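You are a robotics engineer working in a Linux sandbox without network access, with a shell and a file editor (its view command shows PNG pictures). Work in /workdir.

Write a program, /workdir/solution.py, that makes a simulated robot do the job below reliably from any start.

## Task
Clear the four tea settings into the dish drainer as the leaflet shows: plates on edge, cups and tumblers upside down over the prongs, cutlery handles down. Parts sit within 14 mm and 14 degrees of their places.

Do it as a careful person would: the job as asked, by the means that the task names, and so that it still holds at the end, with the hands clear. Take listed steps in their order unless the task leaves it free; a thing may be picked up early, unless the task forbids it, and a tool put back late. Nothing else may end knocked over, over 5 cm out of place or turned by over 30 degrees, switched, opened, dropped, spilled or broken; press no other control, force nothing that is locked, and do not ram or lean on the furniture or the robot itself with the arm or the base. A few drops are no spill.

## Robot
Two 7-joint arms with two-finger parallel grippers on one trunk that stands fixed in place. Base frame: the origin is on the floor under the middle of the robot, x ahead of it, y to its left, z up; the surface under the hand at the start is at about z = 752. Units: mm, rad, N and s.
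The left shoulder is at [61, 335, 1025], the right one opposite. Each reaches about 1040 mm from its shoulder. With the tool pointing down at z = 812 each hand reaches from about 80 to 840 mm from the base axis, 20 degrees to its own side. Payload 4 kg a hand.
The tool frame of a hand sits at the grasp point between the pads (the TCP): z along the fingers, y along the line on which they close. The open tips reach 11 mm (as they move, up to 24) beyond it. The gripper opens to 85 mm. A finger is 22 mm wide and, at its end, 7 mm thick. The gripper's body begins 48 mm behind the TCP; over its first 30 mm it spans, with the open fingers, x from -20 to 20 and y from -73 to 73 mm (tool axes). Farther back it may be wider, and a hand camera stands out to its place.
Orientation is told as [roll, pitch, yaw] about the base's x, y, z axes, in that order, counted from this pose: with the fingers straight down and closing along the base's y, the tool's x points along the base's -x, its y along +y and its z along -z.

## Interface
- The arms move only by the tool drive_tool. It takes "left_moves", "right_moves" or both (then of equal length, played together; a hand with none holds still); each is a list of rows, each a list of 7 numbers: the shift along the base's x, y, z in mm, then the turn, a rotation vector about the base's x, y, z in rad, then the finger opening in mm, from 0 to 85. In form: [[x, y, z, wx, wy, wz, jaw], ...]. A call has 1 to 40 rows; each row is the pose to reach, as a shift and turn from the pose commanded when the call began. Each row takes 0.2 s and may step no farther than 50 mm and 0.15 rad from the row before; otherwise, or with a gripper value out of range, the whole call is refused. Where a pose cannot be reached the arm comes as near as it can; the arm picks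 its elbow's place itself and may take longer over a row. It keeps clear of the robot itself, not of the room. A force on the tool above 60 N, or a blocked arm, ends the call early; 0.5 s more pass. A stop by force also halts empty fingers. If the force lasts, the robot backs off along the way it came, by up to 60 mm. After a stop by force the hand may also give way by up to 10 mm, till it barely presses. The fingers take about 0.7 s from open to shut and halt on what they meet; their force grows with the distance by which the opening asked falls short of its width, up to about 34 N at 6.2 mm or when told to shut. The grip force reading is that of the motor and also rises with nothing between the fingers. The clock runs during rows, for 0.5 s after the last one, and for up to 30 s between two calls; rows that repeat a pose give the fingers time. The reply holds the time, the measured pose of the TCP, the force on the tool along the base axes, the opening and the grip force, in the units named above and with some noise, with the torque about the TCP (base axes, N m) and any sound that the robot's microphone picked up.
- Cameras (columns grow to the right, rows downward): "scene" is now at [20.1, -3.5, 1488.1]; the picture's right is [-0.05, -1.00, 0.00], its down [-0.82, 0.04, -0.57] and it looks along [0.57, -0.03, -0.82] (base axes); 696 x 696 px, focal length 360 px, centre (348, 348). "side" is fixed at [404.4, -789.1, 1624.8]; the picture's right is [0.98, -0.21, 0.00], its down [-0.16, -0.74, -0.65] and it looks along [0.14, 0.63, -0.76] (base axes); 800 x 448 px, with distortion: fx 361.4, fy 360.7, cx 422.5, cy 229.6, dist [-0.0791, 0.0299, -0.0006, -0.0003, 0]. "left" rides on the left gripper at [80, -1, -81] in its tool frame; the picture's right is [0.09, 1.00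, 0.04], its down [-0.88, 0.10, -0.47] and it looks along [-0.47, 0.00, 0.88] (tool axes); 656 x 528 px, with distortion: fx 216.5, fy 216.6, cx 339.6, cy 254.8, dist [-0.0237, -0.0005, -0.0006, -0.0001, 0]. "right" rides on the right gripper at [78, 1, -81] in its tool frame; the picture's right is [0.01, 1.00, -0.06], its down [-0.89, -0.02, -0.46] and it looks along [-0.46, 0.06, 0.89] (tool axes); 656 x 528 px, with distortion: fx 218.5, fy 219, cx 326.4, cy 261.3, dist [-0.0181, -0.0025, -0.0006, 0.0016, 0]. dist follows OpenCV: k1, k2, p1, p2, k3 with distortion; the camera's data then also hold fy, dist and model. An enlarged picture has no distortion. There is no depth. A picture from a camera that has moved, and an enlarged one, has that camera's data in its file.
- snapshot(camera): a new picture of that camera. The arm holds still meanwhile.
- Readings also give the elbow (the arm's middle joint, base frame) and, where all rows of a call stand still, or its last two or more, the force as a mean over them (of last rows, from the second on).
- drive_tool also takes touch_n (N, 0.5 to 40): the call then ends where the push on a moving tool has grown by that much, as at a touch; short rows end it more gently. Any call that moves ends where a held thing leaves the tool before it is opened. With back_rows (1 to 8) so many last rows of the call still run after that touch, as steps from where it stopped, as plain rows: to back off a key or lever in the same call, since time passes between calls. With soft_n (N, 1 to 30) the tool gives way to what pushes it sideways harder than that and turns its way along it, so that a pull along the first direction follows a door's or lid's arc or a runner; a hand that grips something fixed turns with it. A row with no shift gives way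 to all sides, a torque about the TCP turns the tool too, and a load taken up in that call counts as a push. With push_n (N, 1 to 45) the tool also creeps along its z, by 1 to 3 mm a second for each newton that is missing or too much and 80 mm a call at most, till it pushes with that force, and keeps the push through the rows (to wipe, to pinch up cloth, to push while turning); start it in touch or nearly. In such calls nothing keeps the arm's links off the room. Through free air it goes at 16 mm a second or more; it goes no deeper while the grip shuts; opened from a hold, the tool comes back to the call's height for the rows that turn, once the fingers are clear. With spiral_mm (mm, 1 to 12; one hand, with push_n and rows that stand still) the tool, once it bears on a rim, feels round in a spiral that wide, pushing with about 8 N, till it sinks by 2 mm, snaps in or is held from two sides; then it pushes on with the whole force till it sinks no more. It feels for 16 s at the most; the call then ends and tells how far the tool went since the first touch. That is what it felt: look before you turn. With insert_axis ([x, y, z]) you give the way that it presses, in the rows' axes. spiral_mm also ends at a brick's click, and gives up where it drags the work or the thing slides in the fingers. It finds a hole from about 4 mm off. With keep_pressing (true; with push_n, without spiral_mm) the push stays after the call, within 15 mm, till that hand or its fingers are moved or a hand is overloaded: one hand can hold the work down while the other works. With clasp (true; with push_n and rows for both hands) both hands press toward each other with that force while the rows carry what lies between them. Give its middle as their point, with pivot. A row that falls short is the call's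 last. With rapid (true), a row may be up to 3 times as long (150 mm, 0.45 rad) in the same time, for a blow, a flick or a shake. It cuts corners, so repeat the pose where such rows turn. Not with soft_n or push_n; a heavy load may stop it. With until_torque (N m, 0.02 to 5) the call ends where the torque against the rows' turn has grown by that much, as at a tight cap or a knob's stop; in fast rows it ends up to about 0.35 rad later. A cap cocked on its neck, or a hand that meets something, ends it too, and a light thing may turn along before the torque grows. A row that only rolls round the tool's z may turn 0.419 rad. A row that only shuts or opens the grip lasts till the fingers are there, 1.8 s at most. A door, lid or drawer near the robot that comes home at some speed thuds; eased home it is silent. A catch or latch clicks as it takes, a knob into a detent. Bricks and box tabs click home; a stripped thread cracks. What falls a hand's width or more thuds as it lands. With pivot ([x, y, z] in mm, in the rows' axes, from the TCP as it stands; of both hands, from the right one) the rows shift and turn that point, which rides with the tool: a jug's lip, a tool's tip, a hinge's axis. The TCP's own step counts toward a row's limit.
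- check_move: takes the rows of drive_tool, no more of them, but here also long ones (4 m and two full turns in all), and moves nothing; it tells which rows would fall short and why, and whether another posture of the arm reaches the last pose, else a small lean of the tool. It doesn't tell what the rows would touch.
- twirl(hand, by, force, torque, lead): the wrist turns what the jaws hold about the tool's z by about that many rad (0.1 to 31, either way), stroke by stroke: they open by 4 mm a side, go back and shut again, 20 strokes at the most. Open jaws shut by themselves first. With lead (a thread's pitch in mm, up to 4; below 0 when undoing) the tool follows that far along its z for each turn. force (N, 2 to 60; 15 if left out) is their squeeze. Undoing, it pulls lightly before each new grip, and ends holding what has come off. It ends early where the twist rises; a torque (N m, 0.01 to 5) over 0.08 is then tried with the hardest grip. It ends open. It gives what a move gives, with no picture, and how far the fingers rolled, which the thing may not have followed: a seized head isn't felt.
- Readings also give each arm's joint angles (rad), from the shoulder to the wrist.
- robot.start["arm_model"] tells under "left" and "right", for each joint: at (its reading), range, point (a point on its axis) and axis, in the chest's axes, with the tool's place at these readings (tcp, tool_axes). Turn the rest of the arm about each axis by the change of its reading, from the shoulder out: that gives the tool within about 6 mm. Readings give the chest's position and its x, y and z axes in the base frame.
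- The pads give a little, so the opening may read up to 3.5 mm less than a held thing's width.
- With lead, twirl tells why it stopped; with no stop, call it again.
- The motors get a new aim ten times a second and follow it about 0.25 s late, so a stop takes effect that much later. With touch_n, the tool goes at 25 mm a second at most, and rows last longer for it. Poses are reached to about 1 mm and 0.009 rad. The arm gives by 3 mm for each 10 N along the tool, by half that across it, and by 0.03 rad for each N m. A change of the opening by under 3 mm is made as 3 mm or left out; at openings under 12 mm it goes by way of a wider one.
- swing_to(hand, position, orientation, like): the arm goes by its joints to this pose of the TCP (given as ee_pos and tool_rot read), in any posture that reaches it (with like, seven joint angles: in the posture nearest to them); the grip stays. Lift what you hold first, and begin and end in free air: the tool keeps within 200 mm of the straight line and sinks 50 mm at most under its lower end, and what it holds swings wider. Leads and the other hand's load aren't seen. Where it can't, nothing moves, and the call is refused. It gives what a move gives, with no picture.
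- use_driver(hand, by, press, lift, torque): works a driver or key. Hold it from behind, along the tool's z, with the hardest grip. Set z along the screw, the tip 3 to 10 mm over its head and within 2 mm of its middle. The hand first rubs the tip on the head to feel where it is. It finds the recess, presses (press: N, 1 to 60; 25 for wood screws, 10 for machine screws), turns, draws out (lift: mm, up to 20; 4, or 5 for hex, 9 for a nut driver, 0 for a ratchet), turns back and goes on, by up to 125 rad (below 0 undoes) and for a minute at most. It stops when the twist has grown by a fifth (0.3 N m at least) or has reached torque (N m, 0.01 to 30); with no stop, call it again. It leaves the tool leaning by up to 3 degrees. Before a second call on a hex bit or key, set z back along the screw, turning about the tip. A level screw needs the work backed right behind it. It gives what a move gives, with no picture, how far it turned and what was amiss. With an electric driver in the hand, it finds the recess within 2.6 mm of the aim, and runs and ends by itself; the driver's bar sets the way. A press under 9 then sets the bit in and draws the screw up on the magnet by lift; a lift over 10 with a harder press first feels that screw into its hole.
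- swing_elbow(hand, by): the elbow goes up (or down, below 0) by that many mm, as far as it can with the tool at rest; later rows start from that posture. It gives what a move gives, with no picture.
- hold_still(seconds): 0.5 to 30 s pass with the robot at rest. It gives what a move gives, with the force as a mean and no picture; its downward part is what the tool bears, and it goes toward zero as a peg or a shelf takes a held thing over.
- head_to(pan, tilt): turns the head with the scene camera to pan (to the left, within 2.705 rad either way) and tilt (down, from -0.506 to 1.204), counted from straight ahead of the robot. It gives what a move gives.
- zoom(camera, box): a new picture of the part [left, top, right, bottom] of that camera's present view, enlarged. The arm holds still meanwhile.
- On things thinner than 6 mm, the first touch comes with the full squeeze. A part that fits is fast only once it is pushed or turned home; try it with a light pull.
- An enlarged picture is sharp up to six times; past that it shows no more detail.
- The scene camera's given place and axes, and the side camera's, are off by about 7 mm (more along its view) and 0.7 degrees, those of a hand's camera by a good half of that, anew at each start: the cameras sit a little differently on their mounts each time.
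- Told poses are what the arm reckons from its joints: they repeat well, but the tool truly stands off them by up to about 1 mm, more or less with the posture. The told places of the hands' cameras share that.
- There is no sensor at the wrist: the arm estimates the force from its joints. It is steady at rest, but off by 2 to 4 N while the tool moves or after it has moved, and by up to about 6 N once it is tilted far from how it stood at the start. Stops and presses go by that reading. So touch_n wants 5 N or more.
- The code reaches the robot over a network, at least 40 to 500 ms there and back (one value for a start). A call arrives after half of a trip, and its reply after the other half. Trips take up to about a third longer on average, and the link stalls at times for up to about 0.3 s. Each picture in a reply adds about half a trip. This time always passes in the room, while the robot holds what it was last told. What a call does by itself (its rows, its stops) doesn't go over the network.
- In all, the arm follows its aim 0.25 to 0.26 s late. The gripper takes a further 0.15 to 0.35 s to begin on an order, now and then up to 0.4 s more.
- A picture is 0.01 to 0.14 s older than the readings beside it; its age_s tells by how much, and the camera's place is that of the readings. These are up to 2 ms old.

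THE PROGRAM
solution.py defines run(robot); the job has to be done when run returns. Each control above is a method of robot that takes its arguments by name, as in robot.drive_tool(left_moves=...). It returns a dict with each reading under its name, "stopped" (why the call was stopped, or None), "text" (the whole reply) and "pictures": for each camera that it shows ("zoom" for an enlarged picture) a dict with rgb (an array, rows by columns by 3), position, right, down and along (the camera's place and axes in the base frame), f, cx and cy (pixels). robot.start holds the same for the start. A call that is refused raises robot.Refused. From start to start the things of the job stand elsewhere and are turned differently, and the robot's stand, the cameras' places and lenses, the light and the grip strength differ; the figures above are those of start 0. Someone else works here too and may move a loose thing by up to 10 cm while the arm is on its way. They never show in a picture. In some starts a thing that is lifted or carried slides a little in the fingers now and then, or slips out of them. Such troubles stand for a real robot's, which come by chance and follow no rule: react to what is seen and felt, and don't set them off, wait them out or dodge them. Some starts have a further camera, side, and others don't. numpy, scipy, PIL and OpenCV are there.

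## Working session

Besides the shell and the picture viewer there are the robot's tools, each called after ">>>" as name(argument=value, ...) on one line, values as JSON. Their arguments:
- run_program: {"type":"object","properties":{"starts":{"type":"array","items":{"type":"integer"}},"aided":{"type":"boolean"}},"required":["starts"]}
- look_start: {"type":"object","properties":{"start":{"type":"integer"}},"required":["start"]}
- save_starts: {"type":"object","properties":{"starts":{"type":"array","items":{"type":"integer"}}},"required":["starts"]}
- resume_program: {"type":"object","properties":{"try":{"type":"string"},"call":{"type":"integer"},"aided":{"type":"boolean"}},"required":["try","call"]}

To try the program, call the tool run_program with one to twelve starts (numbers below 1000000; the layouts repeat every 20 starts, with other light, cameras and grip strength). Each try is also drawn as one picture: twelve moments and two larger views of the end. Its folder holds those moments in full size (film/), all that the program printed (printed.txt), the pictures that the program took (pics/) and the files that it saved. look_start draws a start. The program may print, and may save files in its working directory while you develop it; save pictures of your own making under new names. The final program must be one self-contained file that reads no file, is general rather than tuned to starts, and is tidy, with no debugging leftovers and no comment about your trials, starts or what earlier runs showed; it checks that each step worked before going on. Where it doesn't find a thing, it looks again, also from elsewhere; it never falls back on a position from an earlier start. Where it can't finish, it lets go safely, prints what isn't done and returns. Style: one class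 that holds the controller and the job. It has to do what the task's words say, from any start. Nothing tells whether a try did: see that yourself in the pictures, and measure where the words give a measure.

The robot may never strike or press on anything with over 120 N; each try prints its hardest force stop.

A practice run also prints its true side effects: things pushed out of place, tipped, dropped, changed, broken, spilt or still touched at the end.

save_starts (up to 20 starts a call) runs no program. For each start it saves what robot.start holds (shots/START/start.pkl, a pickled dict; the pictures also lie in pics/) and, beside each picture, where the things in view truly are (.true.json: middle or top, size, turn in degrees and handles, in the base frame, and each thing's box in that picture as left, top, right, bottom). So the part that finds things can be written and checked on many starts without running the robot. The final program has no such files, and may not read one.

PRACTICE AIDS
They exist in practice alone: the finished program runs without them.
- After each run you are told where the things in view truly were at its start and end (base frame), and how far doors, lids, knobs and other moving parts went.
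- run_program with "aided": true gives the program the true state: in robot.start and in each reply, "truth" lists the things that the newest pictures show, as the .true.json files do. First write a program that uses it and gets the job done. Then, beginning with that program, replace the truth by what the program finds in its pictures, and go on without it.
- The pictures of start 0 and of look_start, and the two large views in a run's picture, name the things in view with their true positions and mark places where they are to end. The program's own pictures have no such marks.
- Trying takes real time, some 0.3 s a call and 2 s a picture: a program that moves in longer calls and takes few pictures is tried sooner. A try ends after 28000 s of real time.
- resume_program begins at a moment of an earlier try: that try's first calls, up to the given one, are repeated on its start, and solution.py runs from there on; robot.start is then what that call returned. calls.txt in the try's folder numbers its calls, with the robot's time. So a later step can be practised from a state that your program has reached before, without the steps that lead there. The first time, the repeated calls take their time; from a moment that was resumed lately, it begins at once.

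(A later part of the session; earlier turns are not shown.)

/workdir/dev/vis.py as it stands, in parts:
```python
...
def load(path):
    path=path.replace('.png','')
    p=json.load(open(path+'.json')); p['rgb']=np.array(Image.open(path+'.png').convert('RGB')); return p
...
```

>>> run_program(starts=[0,1,2,3,4,5,6,7,8,9], aided=true)

```text
start 0: the program ran to its end; ended at 82 s after 48 calls; force stops 0; side effects: none; picture: runs/015_start0/film.png
truly, at the start (base frame, mm): dish drainer middle [557.0, -53.0, 799.0], turned -97.0 degrees; blue cake plate middle [429.0, 254.0, 762.0], turned -62.0 degrees; cake fork middle [420.0, 272.0, 773.0], turned 28.0 degrees; coffee spoon middle [437.0, 241.0, 771.0], turned -152.0 degrees; blue cup middle [680.0, 407.0, 778.0], turned -129.0 degrees; yellow tumbler middle [666.0, -493.0, 790.0], turned 95.0 degrees; blue cake plate middle [616.0, 276.0, 762.0], turned -94.0 degrees; cake fork middle [618.0, 295.0, 773.0], turned -4.0 degrees; coffee spoon middle [616.0, 253.0, 772.0], turned 176.0 degrees; blue cup middle [591.0, 414.0, 778.0], turned 96.0 degrees; yellow tumbler middle [572.0, -490.0, 790.0], turned 59.0 degrees; blue cake plate middle [500.0, -371.0, 762.0], turned 3.0 degrees; cake fork middle [480.0, -372.0, 773.0], turned 93.0 degrees; coffee spoon middle [520.0, -370.0, 771.0], turned 93.0 degrees; blue cup middle [444.0, -531.0, 778.0], turned -103.0 degrees; yellow tumbler middle [388.0, 454.0, 790.0], turned -93.0 degrees
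truly, at the end (base frame, mm): dish drainer middle [557.0, -53.0, 799.0], turned -97.0 degrees; blue cake plate middle [429.0, 254.0, 762.0], turned -62.0 degrees; cake fork middle [420.0, 272.0, 773.0], turned 28.0 degrees; coffee spoon middle [437.0, 241.0, 771.0], turned -152.0 degrees; blue cup middle [680.0, 407.0, 778.0], turned -129.0 degrees; yellow tumbler middle [666.0, -493.0, 790.0], turned 95.0 degrees; blue cake plate middle [616.0, 276.0, 762.0], turned -94.0 degrees; cake fork middle [618.0, 295.0, 773.0], turned -4.0 degrees; coffee spoon middle [616.0, 253.0, 772.0], turned 176.0 degrees; blue cup middle [591.0, 414.0, 778.0], turned 96.0 degrees; yellow tumbler middle [572.0, -490.0, 790.0], turned 59.0 degrees; blue cake plate middle [500.0, -371.0, 762.0], turned 3.0 degrees; cake fork middle [480.0, -372.0, 773.0], turned 93.0 degrees; coffee spoon middle [520.0, -370.0, 771.0], turned 93.0 degrees; blue cup middle [444.0, -531.0, 778.0], turned -103.0 degrees; yellow tumbler middle [388.0, 454.0, 790.0], turned -93.0 degrees
   swing right dq 1.57 t 4.9 off 0.08
drainer 0.49442944 -8.0 [8]
   swing left dq 1.55 t 6.0 off 0.01
   swing right dq 1.73 t 5.5 off 0.06
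   swing right dq 0.37 t 1.8 off 0.03
[555.79 -52.39 753.2 ] -97.19512941929453 404.94471156425135 {'scene': array([150.7 , 135.1 , 127.85], dtype=float32), 'left': array([142.73, 137.55, 135.41], dtype=float32), 'right': array([121.53, 110.8 , 107.96], dtype=float32)} 81.3
scene [-3.11 -1.48 -6.09  0.28  0.15  0.06]
left [-0.88  4.08  0.75 -0.29 -0.36  0.  ]
right [ 1.19  0.65 -7.55 -0.28 -0.53  0.  ]

start 1: the program ran to its end; ended at 79 s after 48 calls; force stops 0; side effects: none; picture: runs/015_start1/film.png
truly, at the start (base frame, mm): dish drainer middle [506.0, 2.0, 791.0], turned -97.0 degrees; blue cake plate middle [387.0, 323.0, 753.0], turned -60.0 degrees; cake fork middle [377.0, 340.0, 765.0], turned 30.0 degrees; coffee spoon middle [392.0, 316.0, 762.0], turned -147.0 degrees; blue cup middle [439.0, 519.0, 770.0], turned -10.0 degrees; yellow tumbler middle [381.0, 468.0, 781.0], turned 120.0 degrees; blue cake plate middle [585.0, 320.0, 753.0], turned -124.0 degrees; cake fork middle [597.0, 336.0, 765.0], turned -34.0 degrees; coffee spoon middle [574.0, 300.0, 763.0], turned 146.0 degrees; blue cup middle [442.0, -492.0, 770.0], turned -25.0 degrees; yellow tumbler middle [619.0, 505.0, 781.0], turned 85.0 degrees; blue cake plate middle [345.0, -305.0, 753.0], turned 74.0 degrees; cake fork middle [339.0, -324.0, 765.0], turned 164.0 degrees; coffee spoon middle [350.0, -282.0, 763.0], turned -16.0 degrees; blue cup middle [350.0, -448.0, 770.0], turned -108.0 degrees; yellow tumbler middle [534.0, 515.0, 781.0], turned -91.0 degrees
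truly, at the end (base frame, mm): dish drainer middle [506.0, 2.0, 791.0], turned -97.0 degrees; blue cake plate middle [387.0, 323.0, 753.0], turned -60.0 degrees; cake fork middle [377.0, 340.0, 765.0], turned 30.0 degrees; coffee spoon middle [392.0, 316.0, 762.0], turned -147.0 degrees; blue cup middle [439.0, 519.0, 770.0], turned -10.0 degrees; yellow tumbler middle [381.0, 468.0, 781.0], turned 120.0 degrees; blue cake plate middle [585.0, 320.0, 753.0], turned -124.0 degrees; cake fork middle [597.0, 336.0, 765.0], turned -34.0 degrees; coffee spoon middle [574.0, 300.0, 763.0], turned 146.0 degrees; blue cup middle [442.0, -492.0, 770.0], turned -25.0 degrees; yellow tumbler middle [619.0, 505.0, 781.0], turned 85.0 degrees; blue cake plate middle [345.0, -305.0, 753.0], turned 74.0 degrees; cake fork middle [339.0, -324.0, 765.0], turned 164.0 degrees; coffee spoon middle [350.0, -282.0, 763.0], turned -16.0 degrees; blue cup middle [350.0, -448.0, 770.0], turned -108.0 degrees; yellow tumbler middle [534.0, 515.0, 781.0], turned -91.0 degrees
drainer 0.49330157 -8.0 [8]
   swing left dq 1.51 t 6.3 off 0.03
   swing left dq 0.14 t 1.3 off 0.00
[504.61   3.12 744.5 ] -97.19502974256648 410.91993449305284 {'scene': array([125.57, 113.63, 107.48], dtype=float32), 'left': array([104.52,  96.24,  87.93], dtype=float32), 'right': array([115.17, 104.97, 101.66], dtype=float32)} 78.4
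scene [-3.7  -0.93 -5.29 -0.12 -0.02  0.15]
left [ -5.16   2.66 -12.12   0.26   0.7    0.31]
right [-4.7   2.21  1.45  0.27 -0.41  0.07]

start 2: the program ran to its end; ended at 66 s after 48 calls; force stops 0; side effects: none; picture: runs/015_start2/film.png
truly, at the start (base frame, mm): dish drainer middle [547.0, -59.0, 794.0], turned -99.0 degrees; blue cake plate middle [501.0, 285.0, 755.0], turned -66.0 degrees; cake fork middle [493.0, 303.0, 767.0], turned 24.0 degrees; coffee spoon middle [510.0, 269.0, 765.0], turned -156.0 degrees; blue cup middle [445.0, 430.0, 773.0], turned 111.0 degrees; yellow tumbler middle [701.0, -514.0, 784.0], turned 125.0 degrees; blue cake plate middle [683.0, 267.0, 755.0], turned -104.0 degrees; cake fork middle [688.0, 287.0, 767.0], turned -17.0 degrees; coffee spoon middle [678.0, 246.0, 765.0], turned -14.0 degrees; blue cup middle [678.0, 434.0, 773.0], turned 53.0 degrees; yellow tumbler middle [768.0, 428.0, 784.0], turned 87.0 degrees; blue cake plate middle [427.0, -364.0, 755.0], turned 168.0 degrees; cake fork middle [447.0, -368.0, 767.0], turned -101.0 degrees; coffee spoon middle [406.0, -359.0, 765.0], turned -102.0 degrees; blue cup middle [521.0, 411.0, 773.0], turned -109.0 degrees; yellow tumbler middle [515.0, -509.0, 784.0], turned -85.0 degrees
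truly, at the end (base frame, mm): dish drainer middle [547.0, -59.0, 794.0], turned -99.0 degrees; blue cake plate middle [501.0, 285.0, 755.0], turned -66.0 degrees; cake fork middle [493.0, 303.0, 767.0], turned 24.0 degrees; coffee spoon middle [510.0, 269.0, 765.0], turned -156.0 degrees; blue cup middle [445.0, 430.0, 773.0], turned 111.0 degrees; yellow tumbler middle [701.0, -514.0, 784.0], turned 125.0 degrees; blue cake plate middle [683.0, 267.0, 755.0], turned -104.0 degrees; cake fork middle [688.0, 287.0, 767.0], turned -17.0 degrees; coffee spoon middle [678.0, 246.0, 765.0], turned -14.0 degrees; blue cup middle [678.0, 434.0, 773.0], turned 53.0 degrees; yellow tumbler middle [768.0, 428.0, 784.0], turned 87.0 degrees; blue cake plate middle [427.0, -364.0, 755.0], turned 168.0 degrees; cake fork middle [447.0, -368.0, 767.0], turned -101.0 degrees; coffee spoon middle [406.0, -359.0, 765.0], turned -102.0 degrees; blue cup middle [521.0, 411.0, 773.0], turned -109.0 degrees; yellow tumbler middle [515.0, -509.0, 784.0], turned -85.0 degrees
drainer 0.4930559 -10.0 [8]
   swing left dq 1.40 t 4.6 off 0.03
   swing right dq 1.83 t 5.5 off 0.07
   swing right dq 0.27 t 1.2 off 0.06
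[546.43 -58.19 746.16] -99.13267494353384 427.03721766872457 {'scene': array([114.16, 111.03, 109.84], dtype=float32), 'left': array([132.73, 128.58, 129.69], dtype=float32), 'right': array([123.94, 123.91, 128.83], dtype=float32)} 66.0
scene [-1.93 -2.66 -4.05  0.21 -0.33 -0.33]
left [-2.04  0.51  3.42  0.07  0.59 -0.16]
right [ 0.02 -5.05 -1.86 -0.1   0.   -0.25]

start 3: the program ran to its end; ended at 76 s after 48 calls; force stops 0; side effects: none; picture: runs/015_start3/film.png
truly, at the start (base frame, mm): dish drainer middle [602.0, -10.0, 798.0], turned -94.0 degrees; blue cake plate middle [582.0, 302.0, 761.0], turned -68.0 degrees; cake fork middle [575.0, 320.0, 772.0], turned 22.0 degrees; coffee spoon middle [589.0, 283.0, 770.0], turned 19.0 degrees; blue cup middle [443.0, -519.0, 777.0], turned -169.0 degrees; yellow tumbler middle [747.0, 426.0, 789.0], turned 82.0 degrees; blue cake plate middle [775.0, 285.0, 761.0], turned -132.0 degrees; cake fork middle [788.0, 299.0, 772.0], turned -42.0 degrees; coffee spoon middle [761.0, 267.0, 771.0], turned 138.0 degrees; blue cup middle [610.0, 443.0, 777.0], turned 42.0 degrees; yellow tumbler middle [828.0, 460.0, 789.0], turned 36.0 degrees; blue cake plate middle [504.0, -328.0, 761.0], turned -84.0 degrees; cake fork middle [502.0, -309.0, 771.0], turned -5.0 degrees; coffee spoon middle [506.0, -348.0, 770.0], turned 6.0 degrees; blue cup middle [654.0, -498.0, 777.0], turned 123.0 degrees; yellow tumbler middle [519.0, 476.0, 789.0], turned -132.0 degrees
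truly, at the end (base frame, mm): dish drainer middle [602.0, -10.0, 798.0], turned -94.0 degrees; blue cake plate middle [582.0, 302.0, 761.0], turned -68.0 degrees; cake fork middle [575.0, 320.0, 772.0], turned 22.0 degrees; coffee spoon middle [589.0, 283.0, 770.0], turned 19.0 degrees; blue cup middle [443.0, -519.0, 777.0], turned -169.0 degrees; yellow tumbler middle [747.0, 426.0, 789.0], turned 82.0 degrees; blue cake plate middle [775.0, 285.0, 761.0], turned -132.0 degrees; cake fork middle [788.0, 299.0, 772.0], turned -42.0 degrees; coffee spoon middle [761.0, 267.0, 771.0], turned 138.0 degrees; blue cup middle [610.0, 443.0, 777.0], turned 42.0 degrees; yellow tumbler middle [828.0, 460.0, 789.0], turned 36.0 degrees; blue cake plate middle [504.0, -328.0, 761.0], turned -84.0 degrees; cake fork middle [502.0, -309.0, 771.0], turned -5.0 degrees; coffee spoon middle [506.0, -348.0, 770.0], turned 6.0 degrees; blue cup middle [654.0, -498.0, 777.0], turned 123.0 degrees; yellow tumbler middle [519.0, 476.0, 789.0], turned -132.0 degrees
drainer 0.49776772 -6.0 [8]
   swing right dq 1.69 t 5.6 off 0.09
   swing right dq 0.29 t 1.5 off 0.06
[599.76  -9.57 752.18] -94.65413392667477 402.9946541961232 {'scene': array([139.59, 126.51, 123.03], dtype=float32), 'left': array([126.15, 118.65, 116.72], dtype=float32), 'right': array([145.35, 130.09, 125.98], dtype=float32)} 75.6
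scene [ 0.83 -0.9   1.43 -0.06  0.08 -0.57]
left [-2.15  0.31  0.89  0.07  0.37 -0.09]
right [-2.47  0.06  1.93 -0.01  0.51 -0.02]

start 4: the program ran to its end; ended at 72 s after 48 calls; force stops 0; side effects: none; picture: runs/015_start4/film.png
truly, at the start (base frame, mm): dish drainer middle [546.0, 9.0, 799.0], turned -81.0 degrees; blue cake plate middle [490.0, 320.0, 759.0], turned -75.0 degrees; cake fork middle [485.0, 340.0, 771.0], turned 15.0 degrees; coffee spoon middle [496.0, 299.0, 770.0], turned 21.0 degrees; blue cup middle [435.0, 525.0, 777.0], turned 108.0 degrees; yellow tumbler middle [535.0, 488.0, 789.0], turned 92.0 degrees; blue cake plate middle [683.0, 334.0, 759.0], turned -117.0 degrees; cake fork middle [693.0, 352.0, 771.0], turned -27.0 degrees; coffee spoon middle [674.0, 315.0, 770.0], turned -27.0 degrees; blue cup middle [631.0, 464.0, 777.0], turned 44.0 degrees; yellow tumbler middle [724.0, 474.0, 789.0], turned 53.0 degrees; blue cake plate middle [435.0, -330.0, 759.0], turned -91.0 degrees; cake fork middle [435.0, -310.0, 771.0], turned -1.0 degrees; coffee spoon middle [434.0, -351.0, 770.0], turned -1.0 degrees; blue cup middle [568.0, -455.0, 777.0], turned 89.0 degrees; yellow tumbler middle [389.0, -443.0, 789.0], turned -142.0 degrees
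truly, at the end (base frame, mm): dish drainer middle [546.0, 9.0, 799.0], turned -81.0 degrees; blue cake plate middle [490.0, 320.0, 759.0], turned -75.0 degrees; cake fork middle [485.0, 340.0, 771.0], turned 15.0 degrees; coffee spoon middle [496.0, 299.0, 770.0], turned 21.0 degrees; blue cup middle [435.0, 525.0, 777.0], turned 108.0 degrees; yellow tumbler middle [535.0, 488.0, 789.0], turned 92.0 degrees; blue cake plate middle [683.0, 334.0, 759.0], turned -117.0 degrees; cake fork middle [693.0, 352.0, 771.0], turned -27.0 degrees; coffee spoon middle [674.0, 315.0, 770.0], turned -27.0 degrees; blue cup middle [631.0, 464.0, 777.0], turned 44.0 degrees; yellow tumbler middle [724.0, 474.0, 789.0], turned 53.0 degrees; blue cake plate middle [435.0, -330.0, 759.0], turned -91.0 degrees; cake fork middle [435.0, -310.0, 771.0], turned -1.0 degrees; coffee spoon middle [434.0, -351.0, 770.0], turned -1.0 degrees; blue cup middle [568.0, -455.0, 777.0], turned 89.0 degrees; yellow tumbler middle [389.0, -443.0, 789.0], turned -142.0 degrees
drainer 0.49751168 8.0 [8]
   swing left dq 1.73 t 5.7 off 0.05
   swing left dq 0.19 t 1.4 off 0.01
   swing left dq 1.74 t 5.4 off 0.09
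[543.86   9.33 750.32] -81.59593467412486 426.49052996544026 {'scene': array([191.38, 179.26, 160.24], dtype=float32), 'left': array([173.95, 170.77, 157.54], dtype=float32), 'right': array([175.99, 164.25, 144.62], dtype=float32)} 71.6
scene [-2.24 -0.37 -6.82  0.33 -0.69  0.13]
left [-2.72 -1.66 -6.86  0.09  0.17 -0.35]
right [ 3.25 -3.69  3.41 -0.2  -0.23  0.11]

start 5: the program ran to its end; ended at 83 s after 48 calls; force stops 0; side effects: none; picture: runs/015_start5/film.png
truly, at the start (base frame, mm): dish drainer middle [543.0, 35.0, 808.0], turned -91.0 degrees; blue cake plate middle [402.0, 347.0, 770.0], turned -77.0 degrees; cake fork middle [398.0, 366.0, 782.0], turned 13.0 degrees; coffee spoon middle [407.0, 331.0, 779.0], turned -167.0 degrees; blue cup middle [570.0, 513.0, 787.0], turned -49.0 degrees; yellow tumbler middle [476.0, 489.0, 798.0], turned 105.0 degrees; blue cake plate middle [603.0, 343.0, 770.0], turned -115.0 degrees; cake fork middle [611.0, 361.0, 782.0], turned -25.0 degrees; coffee spoon middle [594.0, 321.0, 780.0], turned 155.0 degrees; blue cup middle [668.0, 529.0, 787.0], turned -33.0 degrees; yellow tumbler middle [344.0, 469.0, 798.0], turned 68.0 degrees; blue cake plate middle [417.0, -273.0, 770.0], turned -110.0 degrees; cake fork middle [424.0, -255.0, 782.0], turned -20.0 degrees; coffee spoon middle [409.0, -292.0, 780.0], turned -20.0 degrees; blue cup middle [370.0, -458.0, 787.0], turned -108.0 degrees; yellow tumbler middle [482.0, -474.0, 798.0], turned -97.0 degrees
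truly, at the end (base frame, mm): dish drainer middle [543.0, 35.0, 808.0], turned -91.0 degrees; blue cake plate middle [402.0, 347.0, 770.0], turned -77.0 degrees; cake fork middle [398.0, 366.0, 782.0], turned 13.0 degrees; coffee spoon middle [407.0, 331.0, 779.0], turned -167.0 degrees; blue cup middle [570.0, 513.0, 787.0], turned -49.0 degrees; yellow tumbler middle [476.0, 489.0, 798.0], turned 105.0 degrees; blue cake plate middle [603.0, 343.0, 770.0], turned -115.0 degrees; cake fork middle [611.0, 361.0, 782.0], turned -25.0 degrees; coffee spoon middle [594.0, 321.0, 780.0], turned 155.0 degrees; blue cup middle [668.0, 529.0, 787.0], turned -33.0 degrees; yellow tumbler middle [344.0, 469.0, 798.0], turned 68.0 degrees; blue cake plate middle [417.0, -273.0, 770.0], turned -110.0 degrees; cake fork middle [424.0, -255.0, 782.0], turned -20.0 degrees; coffee spoon middle [409.0, -292.0, 780.0], turned -20.0 degrees; blue cup middle [370.0, -458.0, 787.0], turned -108.0 degrees; yellow tumbler middle [482.0, -474.0, 798.0], turned -97.0 degrees
drainer 0.49600452 0.0 [8]
   swing left dq 1.71 t 6.5 off 0.03
   swing left dq 1.62 t 5.6 off 0.09
   swing right dq 1.70 t 6.0 off 0.01
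   swing right dq 0.41 t 2.0 off 0.08
[541.76  34.57 761.23] -90.57443015058033 412.39604678868295 {'scene': array([146.35, 127.11, 125.32], dtype=float32), 'left': array([140.72, 127.26, 128.04], dtype=float32), 'right': array([138.06, 123.86, 123.36], dtype=float32)} 81.9
scene [-3.6   1.62  1.27 -0.12 -0.59 -0.01]
left [-0.84 -0.08  3.11  0.31 -0.16 -0.28]
right [-1.77  1.09 -6.59  0.36 -0.61  0.09]

start 6: the program ran to its end; ended at 96 s after 49 calls; force stops 0; side effects: none; picture: runs/015_start6/film.png
truly, at the start (base frame, mm): dish drainer middle [515.0, -94.0, 789.0], turned -91.0 degrees; blue cake plate middle [357.0, 262.0, 751.0], turned -84.0 degrees; cake fork middle [355.0, 282.0, 763.0], turned 6.0 degrees; coffee spoon middle [360.0, 246.0, 761.0], turned -174.0 degrees; blue cup middle [569.0, -564.0, 768.0], turned 93.0 degrees; yellow tumbler middle [424.0, 360.0, 779.0], turned 123.0 degrees; blue cake plate middle [561.0, 267.0, 751.0], turned -94.0 degrees; cake fork middle [563.0, 287.0, 763.0], turned -4.0 degrees; coffee spoon middle [561.0, 244.0, 761.0], turned 176.0 degrees; blue cup middle [502.0, 397.0, 768.0], turned 83.0 degrees; yellow tumbler middle [572.0, 388.0, 779.0], turned 120.0 degrees; blue cake plate middle [413.0, -386.0, 751.0], turned -88.0 degrees; cake fork middle [413.0, -366.0, 763.0], turned 2.0 degrees; coffee spoon middle [413.0, -406.0, 761.0], turned 2.0 degrees; blue cup middle [496.0, -574.0, 768.0], turned 71.0 degrees; yellow tumbler middle [290.0, 385.0, 779.0], turned -103.0 degrees
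truly, at the end (base frame, mm): dish drainer middle [515.0, -94.0, 789.0], turned -91.0 degrees; blue cake plate middle [357.0, 262.0, 751.0], turned -84.0 degrees; cake fork middle [355.0, 282.0, 763.0], turned 6.0 degrees; coffee spoon middle [360.0, 246.0, 761.0], turned -174.0 degrees; blue cup middle [569.0, -564.0, 768.0], turned 93.0 degrees; yellow tumbler middle [424.0, 360.0, 779.0], turned 123.0 degrees; blue cake plate middle [561.0, 267.0, 751.0], turned -94.0 degrees; cake fork middle [563.0, 287.0, 763.0], turned -4.0 degrees; coffee spoon middle [561.0, 244.0, 761.0], turned 176.0 degrees; blue cup middle [502.0, 397.0, 768.0], turned 83.0 degrees; yellow tumbler middle [572.0, 388.0, 779.0], turned 120.0 degrees; blue cake plate middle [413.0, -386.0, 751.0], turned -88.0 degrees; cake fork middle [413.0, -366.0, 763.0], turned 2.0 degrees; coffee spoon middle [413.0, -406.0, 761.0], turned 2.0 degrees; blue cup middle [496.0, -574.0, 768.0], turned 71.0 degrees; yellow tumbler middle [290.0, 385.0, 779.0], turned -103.0 degrees
   swing left dq 1.70 t 5.3 off 0.05
drainer 0.49810296 -2.0 [8]
   swing left dq 1.07 t 4.9 off 0.01
   swing left dq 1.80 t 6.3 off 0.03
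   swing right dq 1.33 t 4.9 off 0.06
   swing right dq 1.10 t 4.0 off 0.02
   swing right dq 0.76 t 3.6 off 0.03
   swing right dq 1.30 t 5.6 off 0.11
   swing right dq 1.30 t 5.1 off 0.01
[514.53 -94.15 742.27] -90.92375661647638 410.0902165706158 {'scene': array([129.83, 125.69, 124.09], dtype=float32), 'left': array([141.35, 129.4 , 124.79], dtype=float32), 'right': array([125.23, 111.79, 108.69], dtype=float32)} 94.9
scene [ 2.42 -0.32 -3.31  0.32  0.46 -0.33]
left [ 1.63  3.2  -1.01  0.12  0.14 -0.27]
right [ 3.18  0.96  5.5  -0.18 -0.49  0.21]

start 7: the program ran to its end; ended at 89 s after 49 calls; force stops 0; side effects: none; picture: runs/015_start7/film.png
truly, at the start (base frame, mm): dish drainer middle [657.0, -59.0, 802.0], turned -92.0 degrees; blue cake plate middle [556.0, 253.0, 765.0], turned -75.0 degrees; cake fork middle [551.0, 272.0, 776.0], turned 15.0 degrees; coffee spoon middle [561.0, 237.0, 774.0], turned -165.0 degrees; blue cup middle [779.0, -531.0, 782.0], turned -83.0 degrees; yellow tumbler middle [716.0, 389.0, 793.0], turned 123.0 degrees; blue cake plate middle [766.0, 248.0, 765.0], turned -91.0 degrees; cake fork middle [766.0, 268.0, 776.0], turned -1.0 degrees; coffee spoon middle [765.0, 228.0, 774.0], turned -7.0 degrees; blue cup middle [622.0, 387.0, 782.0], turned 38.0 degrees; yellow tumbler middle [804.0, 386.0, 793.0], turned 89.0 degrees; blue cake plate middle [566.0, -389.0, 765.0], turned -93.0 degrees; cake fork middle [568.0, -370.0, 776.0], turned -3.0 degrees; coffee spoon middle [565.0, -410.0, 774.0], turned -3.0 degrees; blue cup middle [542.0, -540.0, 782.0], turned -95.0 degrees; yellow tumbler middle [623.0, -538.0, 793.0], turned -104.0 degrees
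truly, at the end (base frame, mm): dish drainer middle [657.0, -59.0, 802.0], turned -92.0 degrees; blue cake plate middle [556.0, 253.0, 765.0], turned -75.0 degrees; cake fork middle [551.0, 272.0, 776.0], turned 15.0 degrees; coffee spoon middle [561.0, 237.0, 774.0], turned -165.0 degrees; blue cup middle [779.0, -531.0, 782.0], turned -83.0 degrees; yellow tumbler middle [716.0, 389.0, 793.0], turned 123.0 degrees; blue cake plate middle [766.0, 248.0, 765.0], turned -91.0 degrees; cake fork middle [766.0, 268.0, 776.0], turned -1.0 degrees; coffee spoon middle [765.0, 228.0, 774.0], turned -7.0 degrees; blue cup middle [622.0, 387.0, 782.0], turned 38.0 degrees; yellow tumbler middle [804.0, 386.0, 793.0], turned 89.0 degrees; blue cake plate middle [566.0, -389.0, 765.0], turned -93.0 degrees; cake fork middle [568.0, -370.0, 776.0], turned -3.0 degrees; coffee spoon middle [565.0, -410.0, 774.0], turned -3.0 degrees; blue cup middle [542.0, -540.0, 782.0], turned -95.0 degrees; yellow tumbler middle [623.0, -538.0, 793.0], turned -104.0 degrees
drainer 0.49392816 -2.0 [8]
   swing right dq 1.86 t 6.2 off 0.03
   swing right dq 0.54 t 2.3 off 0.02
   swing right dq 1.30 t 5.2 off 0.03
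   swing right dq 1.34 t 4.8 off 0.00
[656.97 -59.19 755.39] -92.24385050242218 412.9744070137383 {'scene': array([168.04, 159.71, 164.82], dtype=float32), 'left': array([138.44, 133.93, 141.05], dtype=float32), 'right': array([155.48, 149.49, 155.29], dtype=float32)} 88.2
scene [ -0.76  -2.58 -12.05  -0.2   -0.21   0.17]
left [-3.7  -1.95  2.51 -0.05  0.24 -0.07]
right [ 1.56 -1.27  1.63 -0.01 -0.36  0.38]

start 8: the program ran to its end; ended at 89 s after 48 calls; force stops 0; side effects: none; picture: runs/015_start8/film.png
truly, at the start (base frame, mm): dish drainer middle [590.0, 90.0, 790.0], turned -86.0 degrees; blue cake plate middle [466.0, 386.0, 752.0], turned -176.0 degrees; cake fork middle [486.0, 387.0, 764.0], turned -87.0 degrees; coffee spoon middle [452.0, 384.0, 762.0], turned 94.0 degrees; blue cup middle [751.0, 614.0, 769.0], turned 9.0 degrees; yellow tumbler middle [657.0, -370.0, 781.0], turned 118.0 degrees; blue cake plate middle [662.0, 396.0, 752.0], turned -118.0 degrees; cake fork middle [671.0, 413.0, 764.0], turned -28.0 degrees; coffee spoon middle [652.0, 374.0, 762.0], turned 152.0 degrees; blue cup middle [580.0, -348.0, 769.0], turned -166.0 degrees; yellow tumbler middle [607.0, 544.0, 781.0], turned 81.0 degrees; blue cake plate middle [487.0, -242.0, 752.0], turned 89.0 degrees; cake fork middle [486.0, -262.0, 764.0], turned 175.0 degrees; coffee spoon middle [488.0, -221.0, 762.0], turned 179.0 degrees; blue cup middle [500.0, -376.0, 769.0], turned -90.0 degrees; yellow tumbler middle [463.0, 522.0, 781.0], turned -100.0 degrees
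truly, at the end (base frame, mm): dish drainer middle [590.0, 90.0, 790.0], turned -86.0 degrees; blue cake plate middle [466.0, 386.0, 752.0], turned -176.0 degrees; cake fork middle [486.0, 387.0, 764.0], turned -87.0 degrees; coffee spoon middle [452.0, 384.0, 762.0], turned 94.0 degrees; blue cup middle [751.0, 614.0, 769.0], turned 9.0 degrees; yellow tumbler middle [657.0, -370.0, 781.0], turned 118.0 degrees; blue cake plate middle [662.0, 396.0, 752.0], turned -118.0 degrees; cake fork middle [671.0, 413.0, 764.0], turned -28.0 degrees; coffee spoon middle [652.0, 374.0, 762.0], turned 152.0 degrees; blue cup middle [580.0, -348.0, 769.0], turned -166.0 degrees; yellow tumbler middle [607.0, 544.0, 781.0], turned 81.0 degrees; blue cake plate middle [487.0, -242.0, 752.0], turned 89.0 degrees; cake fork middle [486.0, -262.0, 764.0], turned 175.0 degrees; coffee spoon middle [488.0, -221.0, 762.0], turned 179.0 degrees; blue cup middle [500.0, -376.0, 769.0], turned -90.0 degrees; yellow tumbler middle [463.0, 522.0, 781.0], turned -100.0 degrees
drainer 0.4953605 4.0 [8]
   swing left dq 1.80 t 6.5 off 0.06
   swing left dq 1.57 t 6.2 off 0.01
   swing left dq 1.37 t 5.0 off 0.01
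[588.78  89.6  743.2 ] -86.5859074244662 414.94055157531267 {'scene': array([137.02, 139.59, 135.1 ], dtype=float32), 'left': array([132.81, 133.7 , 129.84], dtype=float32), 'right': array([145.51, 148.32, 141.94], dtype=float32)} 88.2
scene [ 1.87  0.49 -5.82 -0.01  0.2   0.57]
left [-3.55 -1.56 -1.71  0.22 -0.11  0.46]
right [ 1.66 -1.43  3.69 -0.08 -0.63 -0.36]

start 9: the program ran to its end; ended at 77 s after 48 calls; force stops 0; side effects: none; picture: runs/015_start9/film.png
truly, at the start (base frame, mm): dish drainer middle [479.0, -72.0, 802.0], turned -90.0 degrees; blue cake plate middle [366.0, 255.0, 763.0], turned 24.0 degrees; cake fork middle [347.0, 247.0, 775.0], turned 114.0 degrees; coffee spoon middle [383.0, 263.0, 773.0], turned -66.0 degrees; blue cup middle [671.0, -520.0, 780.0], turned 156.0 degrees; yellow tumbler middle [420.0, 408.0, 792.0], turned 114.0 degrees; blue cake plate middle [545.0, 250.0, 763.0], turned -102.0 degrees; cake fork middle [549.0, 270.0, 775.0], turned -12.0 degrees; coffee spoon middle [544.0, 238.0, 772.0], turned 164.0 degrees; blue cup middle [515.0, 450.0, 780.0], turned 89.0 degrees; yellow tumbler middle [602.0, 440.0, 792.0], turned 85.0 degrees; blue cake plate middle [401.0, -404.0, 763.0], turned -84.0 degrees; cake fork middle [399.0, -384.0, 775.0], turned 6.0 degrees; coffee spoon middle [403.0, -425.0, 773.0], turned 6.0 degrees; blue cup middle [507.0, -507.0, 780.0], turned 60.0 degrees; yellow tumbler middle [416.0, -539.0, 792.0], turned -92.0 degrees
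truly, at the end (base frame, mm): dish drainer middle [479.0, -72.0, 802.0], turned -90.0 degrees; blue cake plate middle [366.0, 255.0, 763.0], turned 24.0 degrees; cake fork middle [347.0, 247.0, 775.0], turned 114.0 degrees; coffee spoon middle [383.0, 263.0, 773.0], turned -66.0 degrees; blue cup middle [671.0, -520.0, 780.0], turned 156.0 degrees; yellow tumbler middle [420.0, 408.0, 792.0], turned 114.0 degrees; blue cake plate middle [545.0, 250.0, 763.0], turned -102.0 degrees; cake fork middle [549.0, 270.0, 775.0], turned -12.0 degrees; coffee spoon middle [544.0, 238.0, 772.0], turned 164.0 degrees; blue cup middle [515.0, 450.0, 780.0], turned 89.0 degrees; yellow tumbler middle [602.0, 440.0, 792.0], turned 85.0 degrees; blue cake plate middle [401.0, -404.0, 763.0], turned -84.0 degrees; cake fork middle [399.0, -384.0, 775.0], turned 6.0 degrees; coffee spoon middle [403.0, -425.0, 773.0], turned 6.0 degrees; blue cup middle [507.0, -507.0, 780.0], turned 60.0 degrees; yellow tumbler middle [416.0, -539.0, 792.0], turned -92.0 degrees
drainer 0.4985332 0.0 [8]
   swing left dq 1.65 t 6.4 off 0.03
   swing left dq 0.26 t 1.6 off 0.02
   swing right dq 1.00 t 4.4 off 0.02
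   swing right dq 1.98 t 6.4 off 0.01
[477.15 -73.08 753.94] -90.51523427705142 422.7402784260545 {'scene': array([145.39, 152.8 , 149.82], dtype=float32), 'left': array([126.23, 135.58, 133.21], dtype=float32), 'right': array([152.47, 162.32, 155.  ], dtype=float32)} 77.0
scene [-2.26 -3.29  0.01  0.2  -0.08 -0.09]
left [-1.74 -2.95 -1.66 -0.73 -0.18  0.42]
right [ 0.31  4.72 -1.74 -0.06  0.35  0.  ]
```

```bash
cd /workdir && ls -l --time-style=full-iso runs/015_start*/data.pkl | awk '{print $7,$9}' && python3 - <<'EOF'
import pickle,numpy as np
from PIL import Image
ims=[]
for s in range(10):
    D=pickle.load(open(f'runs/015_start{s}/data.pkl','rb'))
    t=[x for x in D['truth'] if 'drainer' in x['name']][0]
    print(s,t['size'],t.get('foot_top_z'),t['centre'],'|',round(D['scale']*420,1),D['rack'][:3,3].round(1), D['V'][2].rgb.shape, D['V'][4].rgb.shape)
    ims.append(np.array(Image.fromarray(D['V'][2].rgb).resize((400,400),Image.LANCZOS)))
Image.fromarray(np.vstack([np.hstack(ims[:5]),np.hstack(ims[5:])])).save('dev/m.png')
EOF
```

```text
12:47:55.626510080 runs/015_start0/data.pkl
12:47:33.226509009 runs/015_start1/data.pkl
12:48:20.914511289 runs/015_start2/data.pkl
12:48:07.386510642 runs/015_start3/data.pkl
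12:47:29.298508822 runs/015_start4/data.pkl
12:47:33.478509021 runs/015_start5/data.pkl
12:48:12.846780801 runs/015_start6/data.pkl
12:48:03.522510458 runs/015_start7/data.pkl
12:48:39.842512194 runs/015_start8/data.pkl
12:47:32.338336089 runs/015_start9/data.pkl
0 [408.0, 278.0, 93.0] [752.0, 845.0] [557.0, -53.0, 799.0] | 404.9 [555.8 -52.4 753.2] (696, 696, 3) (527, 656, 3)
1 [414.0, 282.0, 94.0] [744.0, 838.0] [506.0, 2.0, 791.0] | 410.9 [504.6   3.1 744.5] (696, 696, 3) (527, 656, 3)
2 [428.0, 292.0, 97.0] [745.0, 843.0] [547.0, -59.0, 794.0] | 427.0 [546.4 -58.2 746.2] (696, 696, 3) (527, 656, 3)
3 [406.0, 277.0, 92.0] [752.0, 844.0] [602.0, -10.0, 798.0] | 403.0 [599.8  -9.6 752.2] (696, 696, 3) (527, 656, 3)
4 [430.0, 293.0, 98.0] [750.0, 847.0] [546.0, 9.0, 799.0] | 426.5 [543.9   9.3 750.3] (696, 696, 3) (527, 656, 3)
5 [413.0, 281.0, 94.0] [761.0, 855.0] [543.0, 35.0, 808.0] | 412.4 [541.8  34.6 761.2] (696, 696, 3) (527, 656, 3)
6 [411.0, 280.0, 93.0] [742.0, 835.0] [515.0, -94.0, 789.0] | 410.1 [514.5 -94.1 742.3] (696, 696, 3) (527, 656, 3)
7 [413.0, 282.0, 94.0] [755.0, 849.0] [657.0, -59.0, 802.0] | 413.0 [657.  -59.2 755.4] (696, 696, 3) (527, 656, 3)
8 [419.0, 285.0, 95.0] [743.0, 838.0] [590.0, 90.0, 790.0] | 414.9 [588.8  89.6 743.2] (696, 696, 3) (527, 656, 3)
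9 [424.0, 289.0, 96.0] [753.0, 850.0] [479.0, -72.0, 802.0] | 422.7 [477.1 -73.1 753.9] (696, 696, 3) (527, 656, 3)
```

View /workdir/dev/m.png

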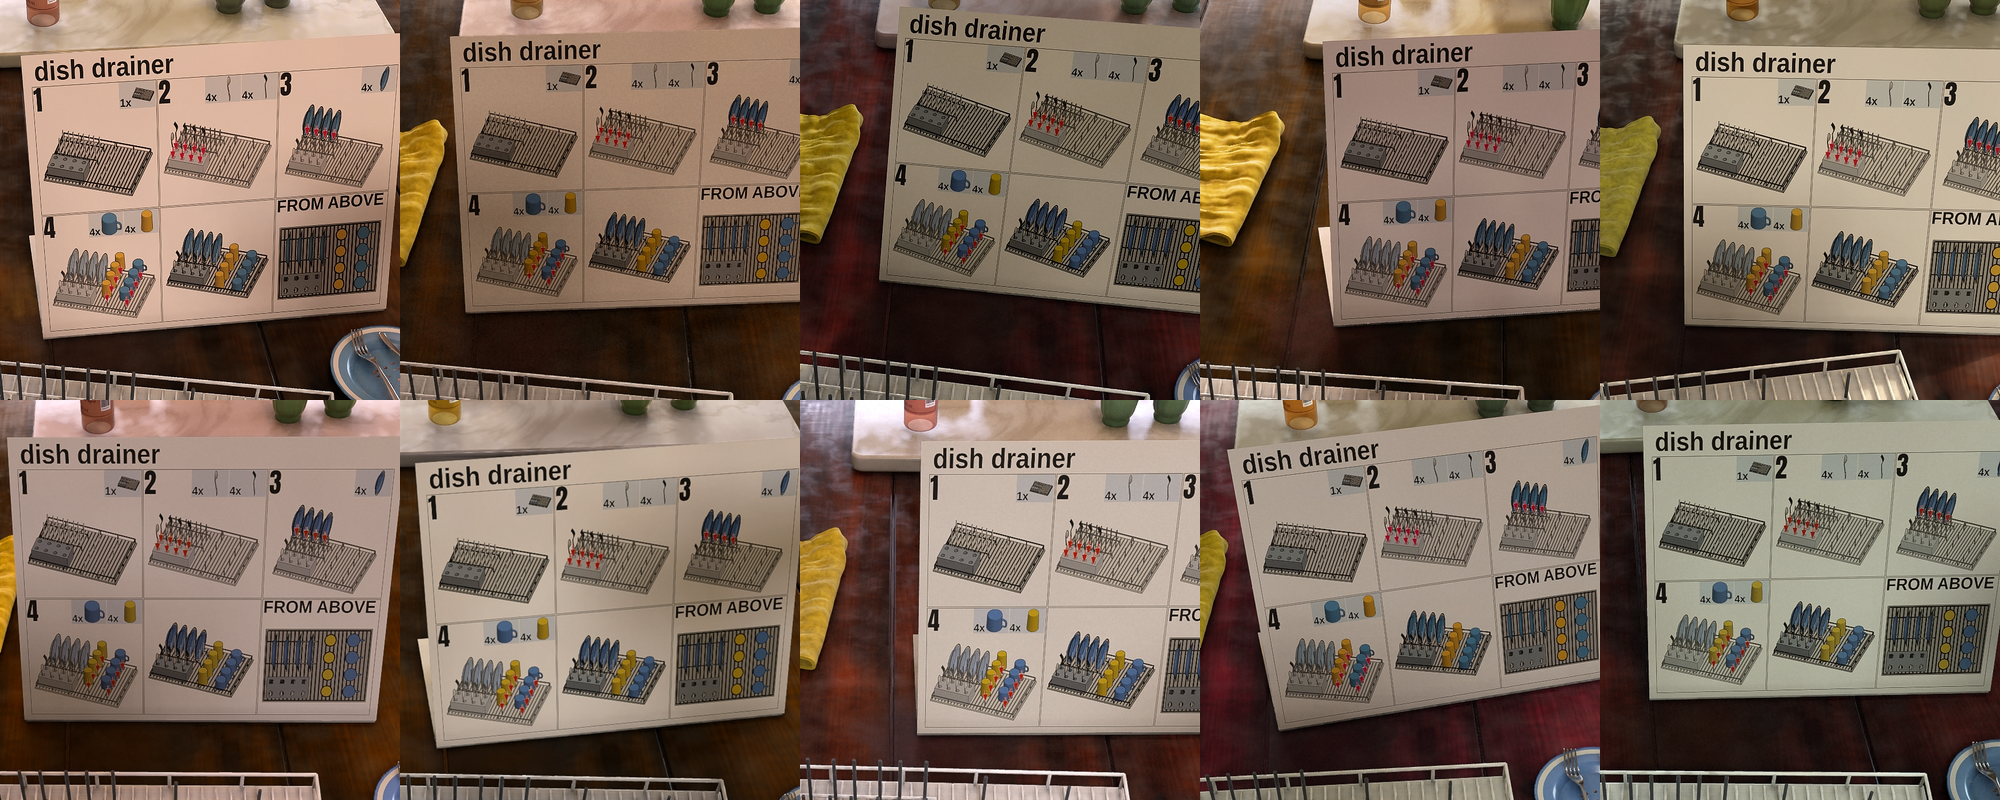

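```bash
cd /workdir && python3 - <<'EOF'
import pickle,numpy as np
from PIL import Image
ims=[]
for s in range(10):
    D=pickle.load(open(f'runs/015_start{s}/data.pkl','rb'))
    ims.append(np.hstack([np.array(Image.fromarray(D['V'][k].rgb).resize((400,400),Image.LANCZOS)) for k in (0,1)]))
ims=ims[1:9]
Image.fromarray(np.vstack([np.hstack(ims[k:k+2]) for k in range(0,8,2)])).save('dev/m.png')
EOF
```

```text
(no output)
```

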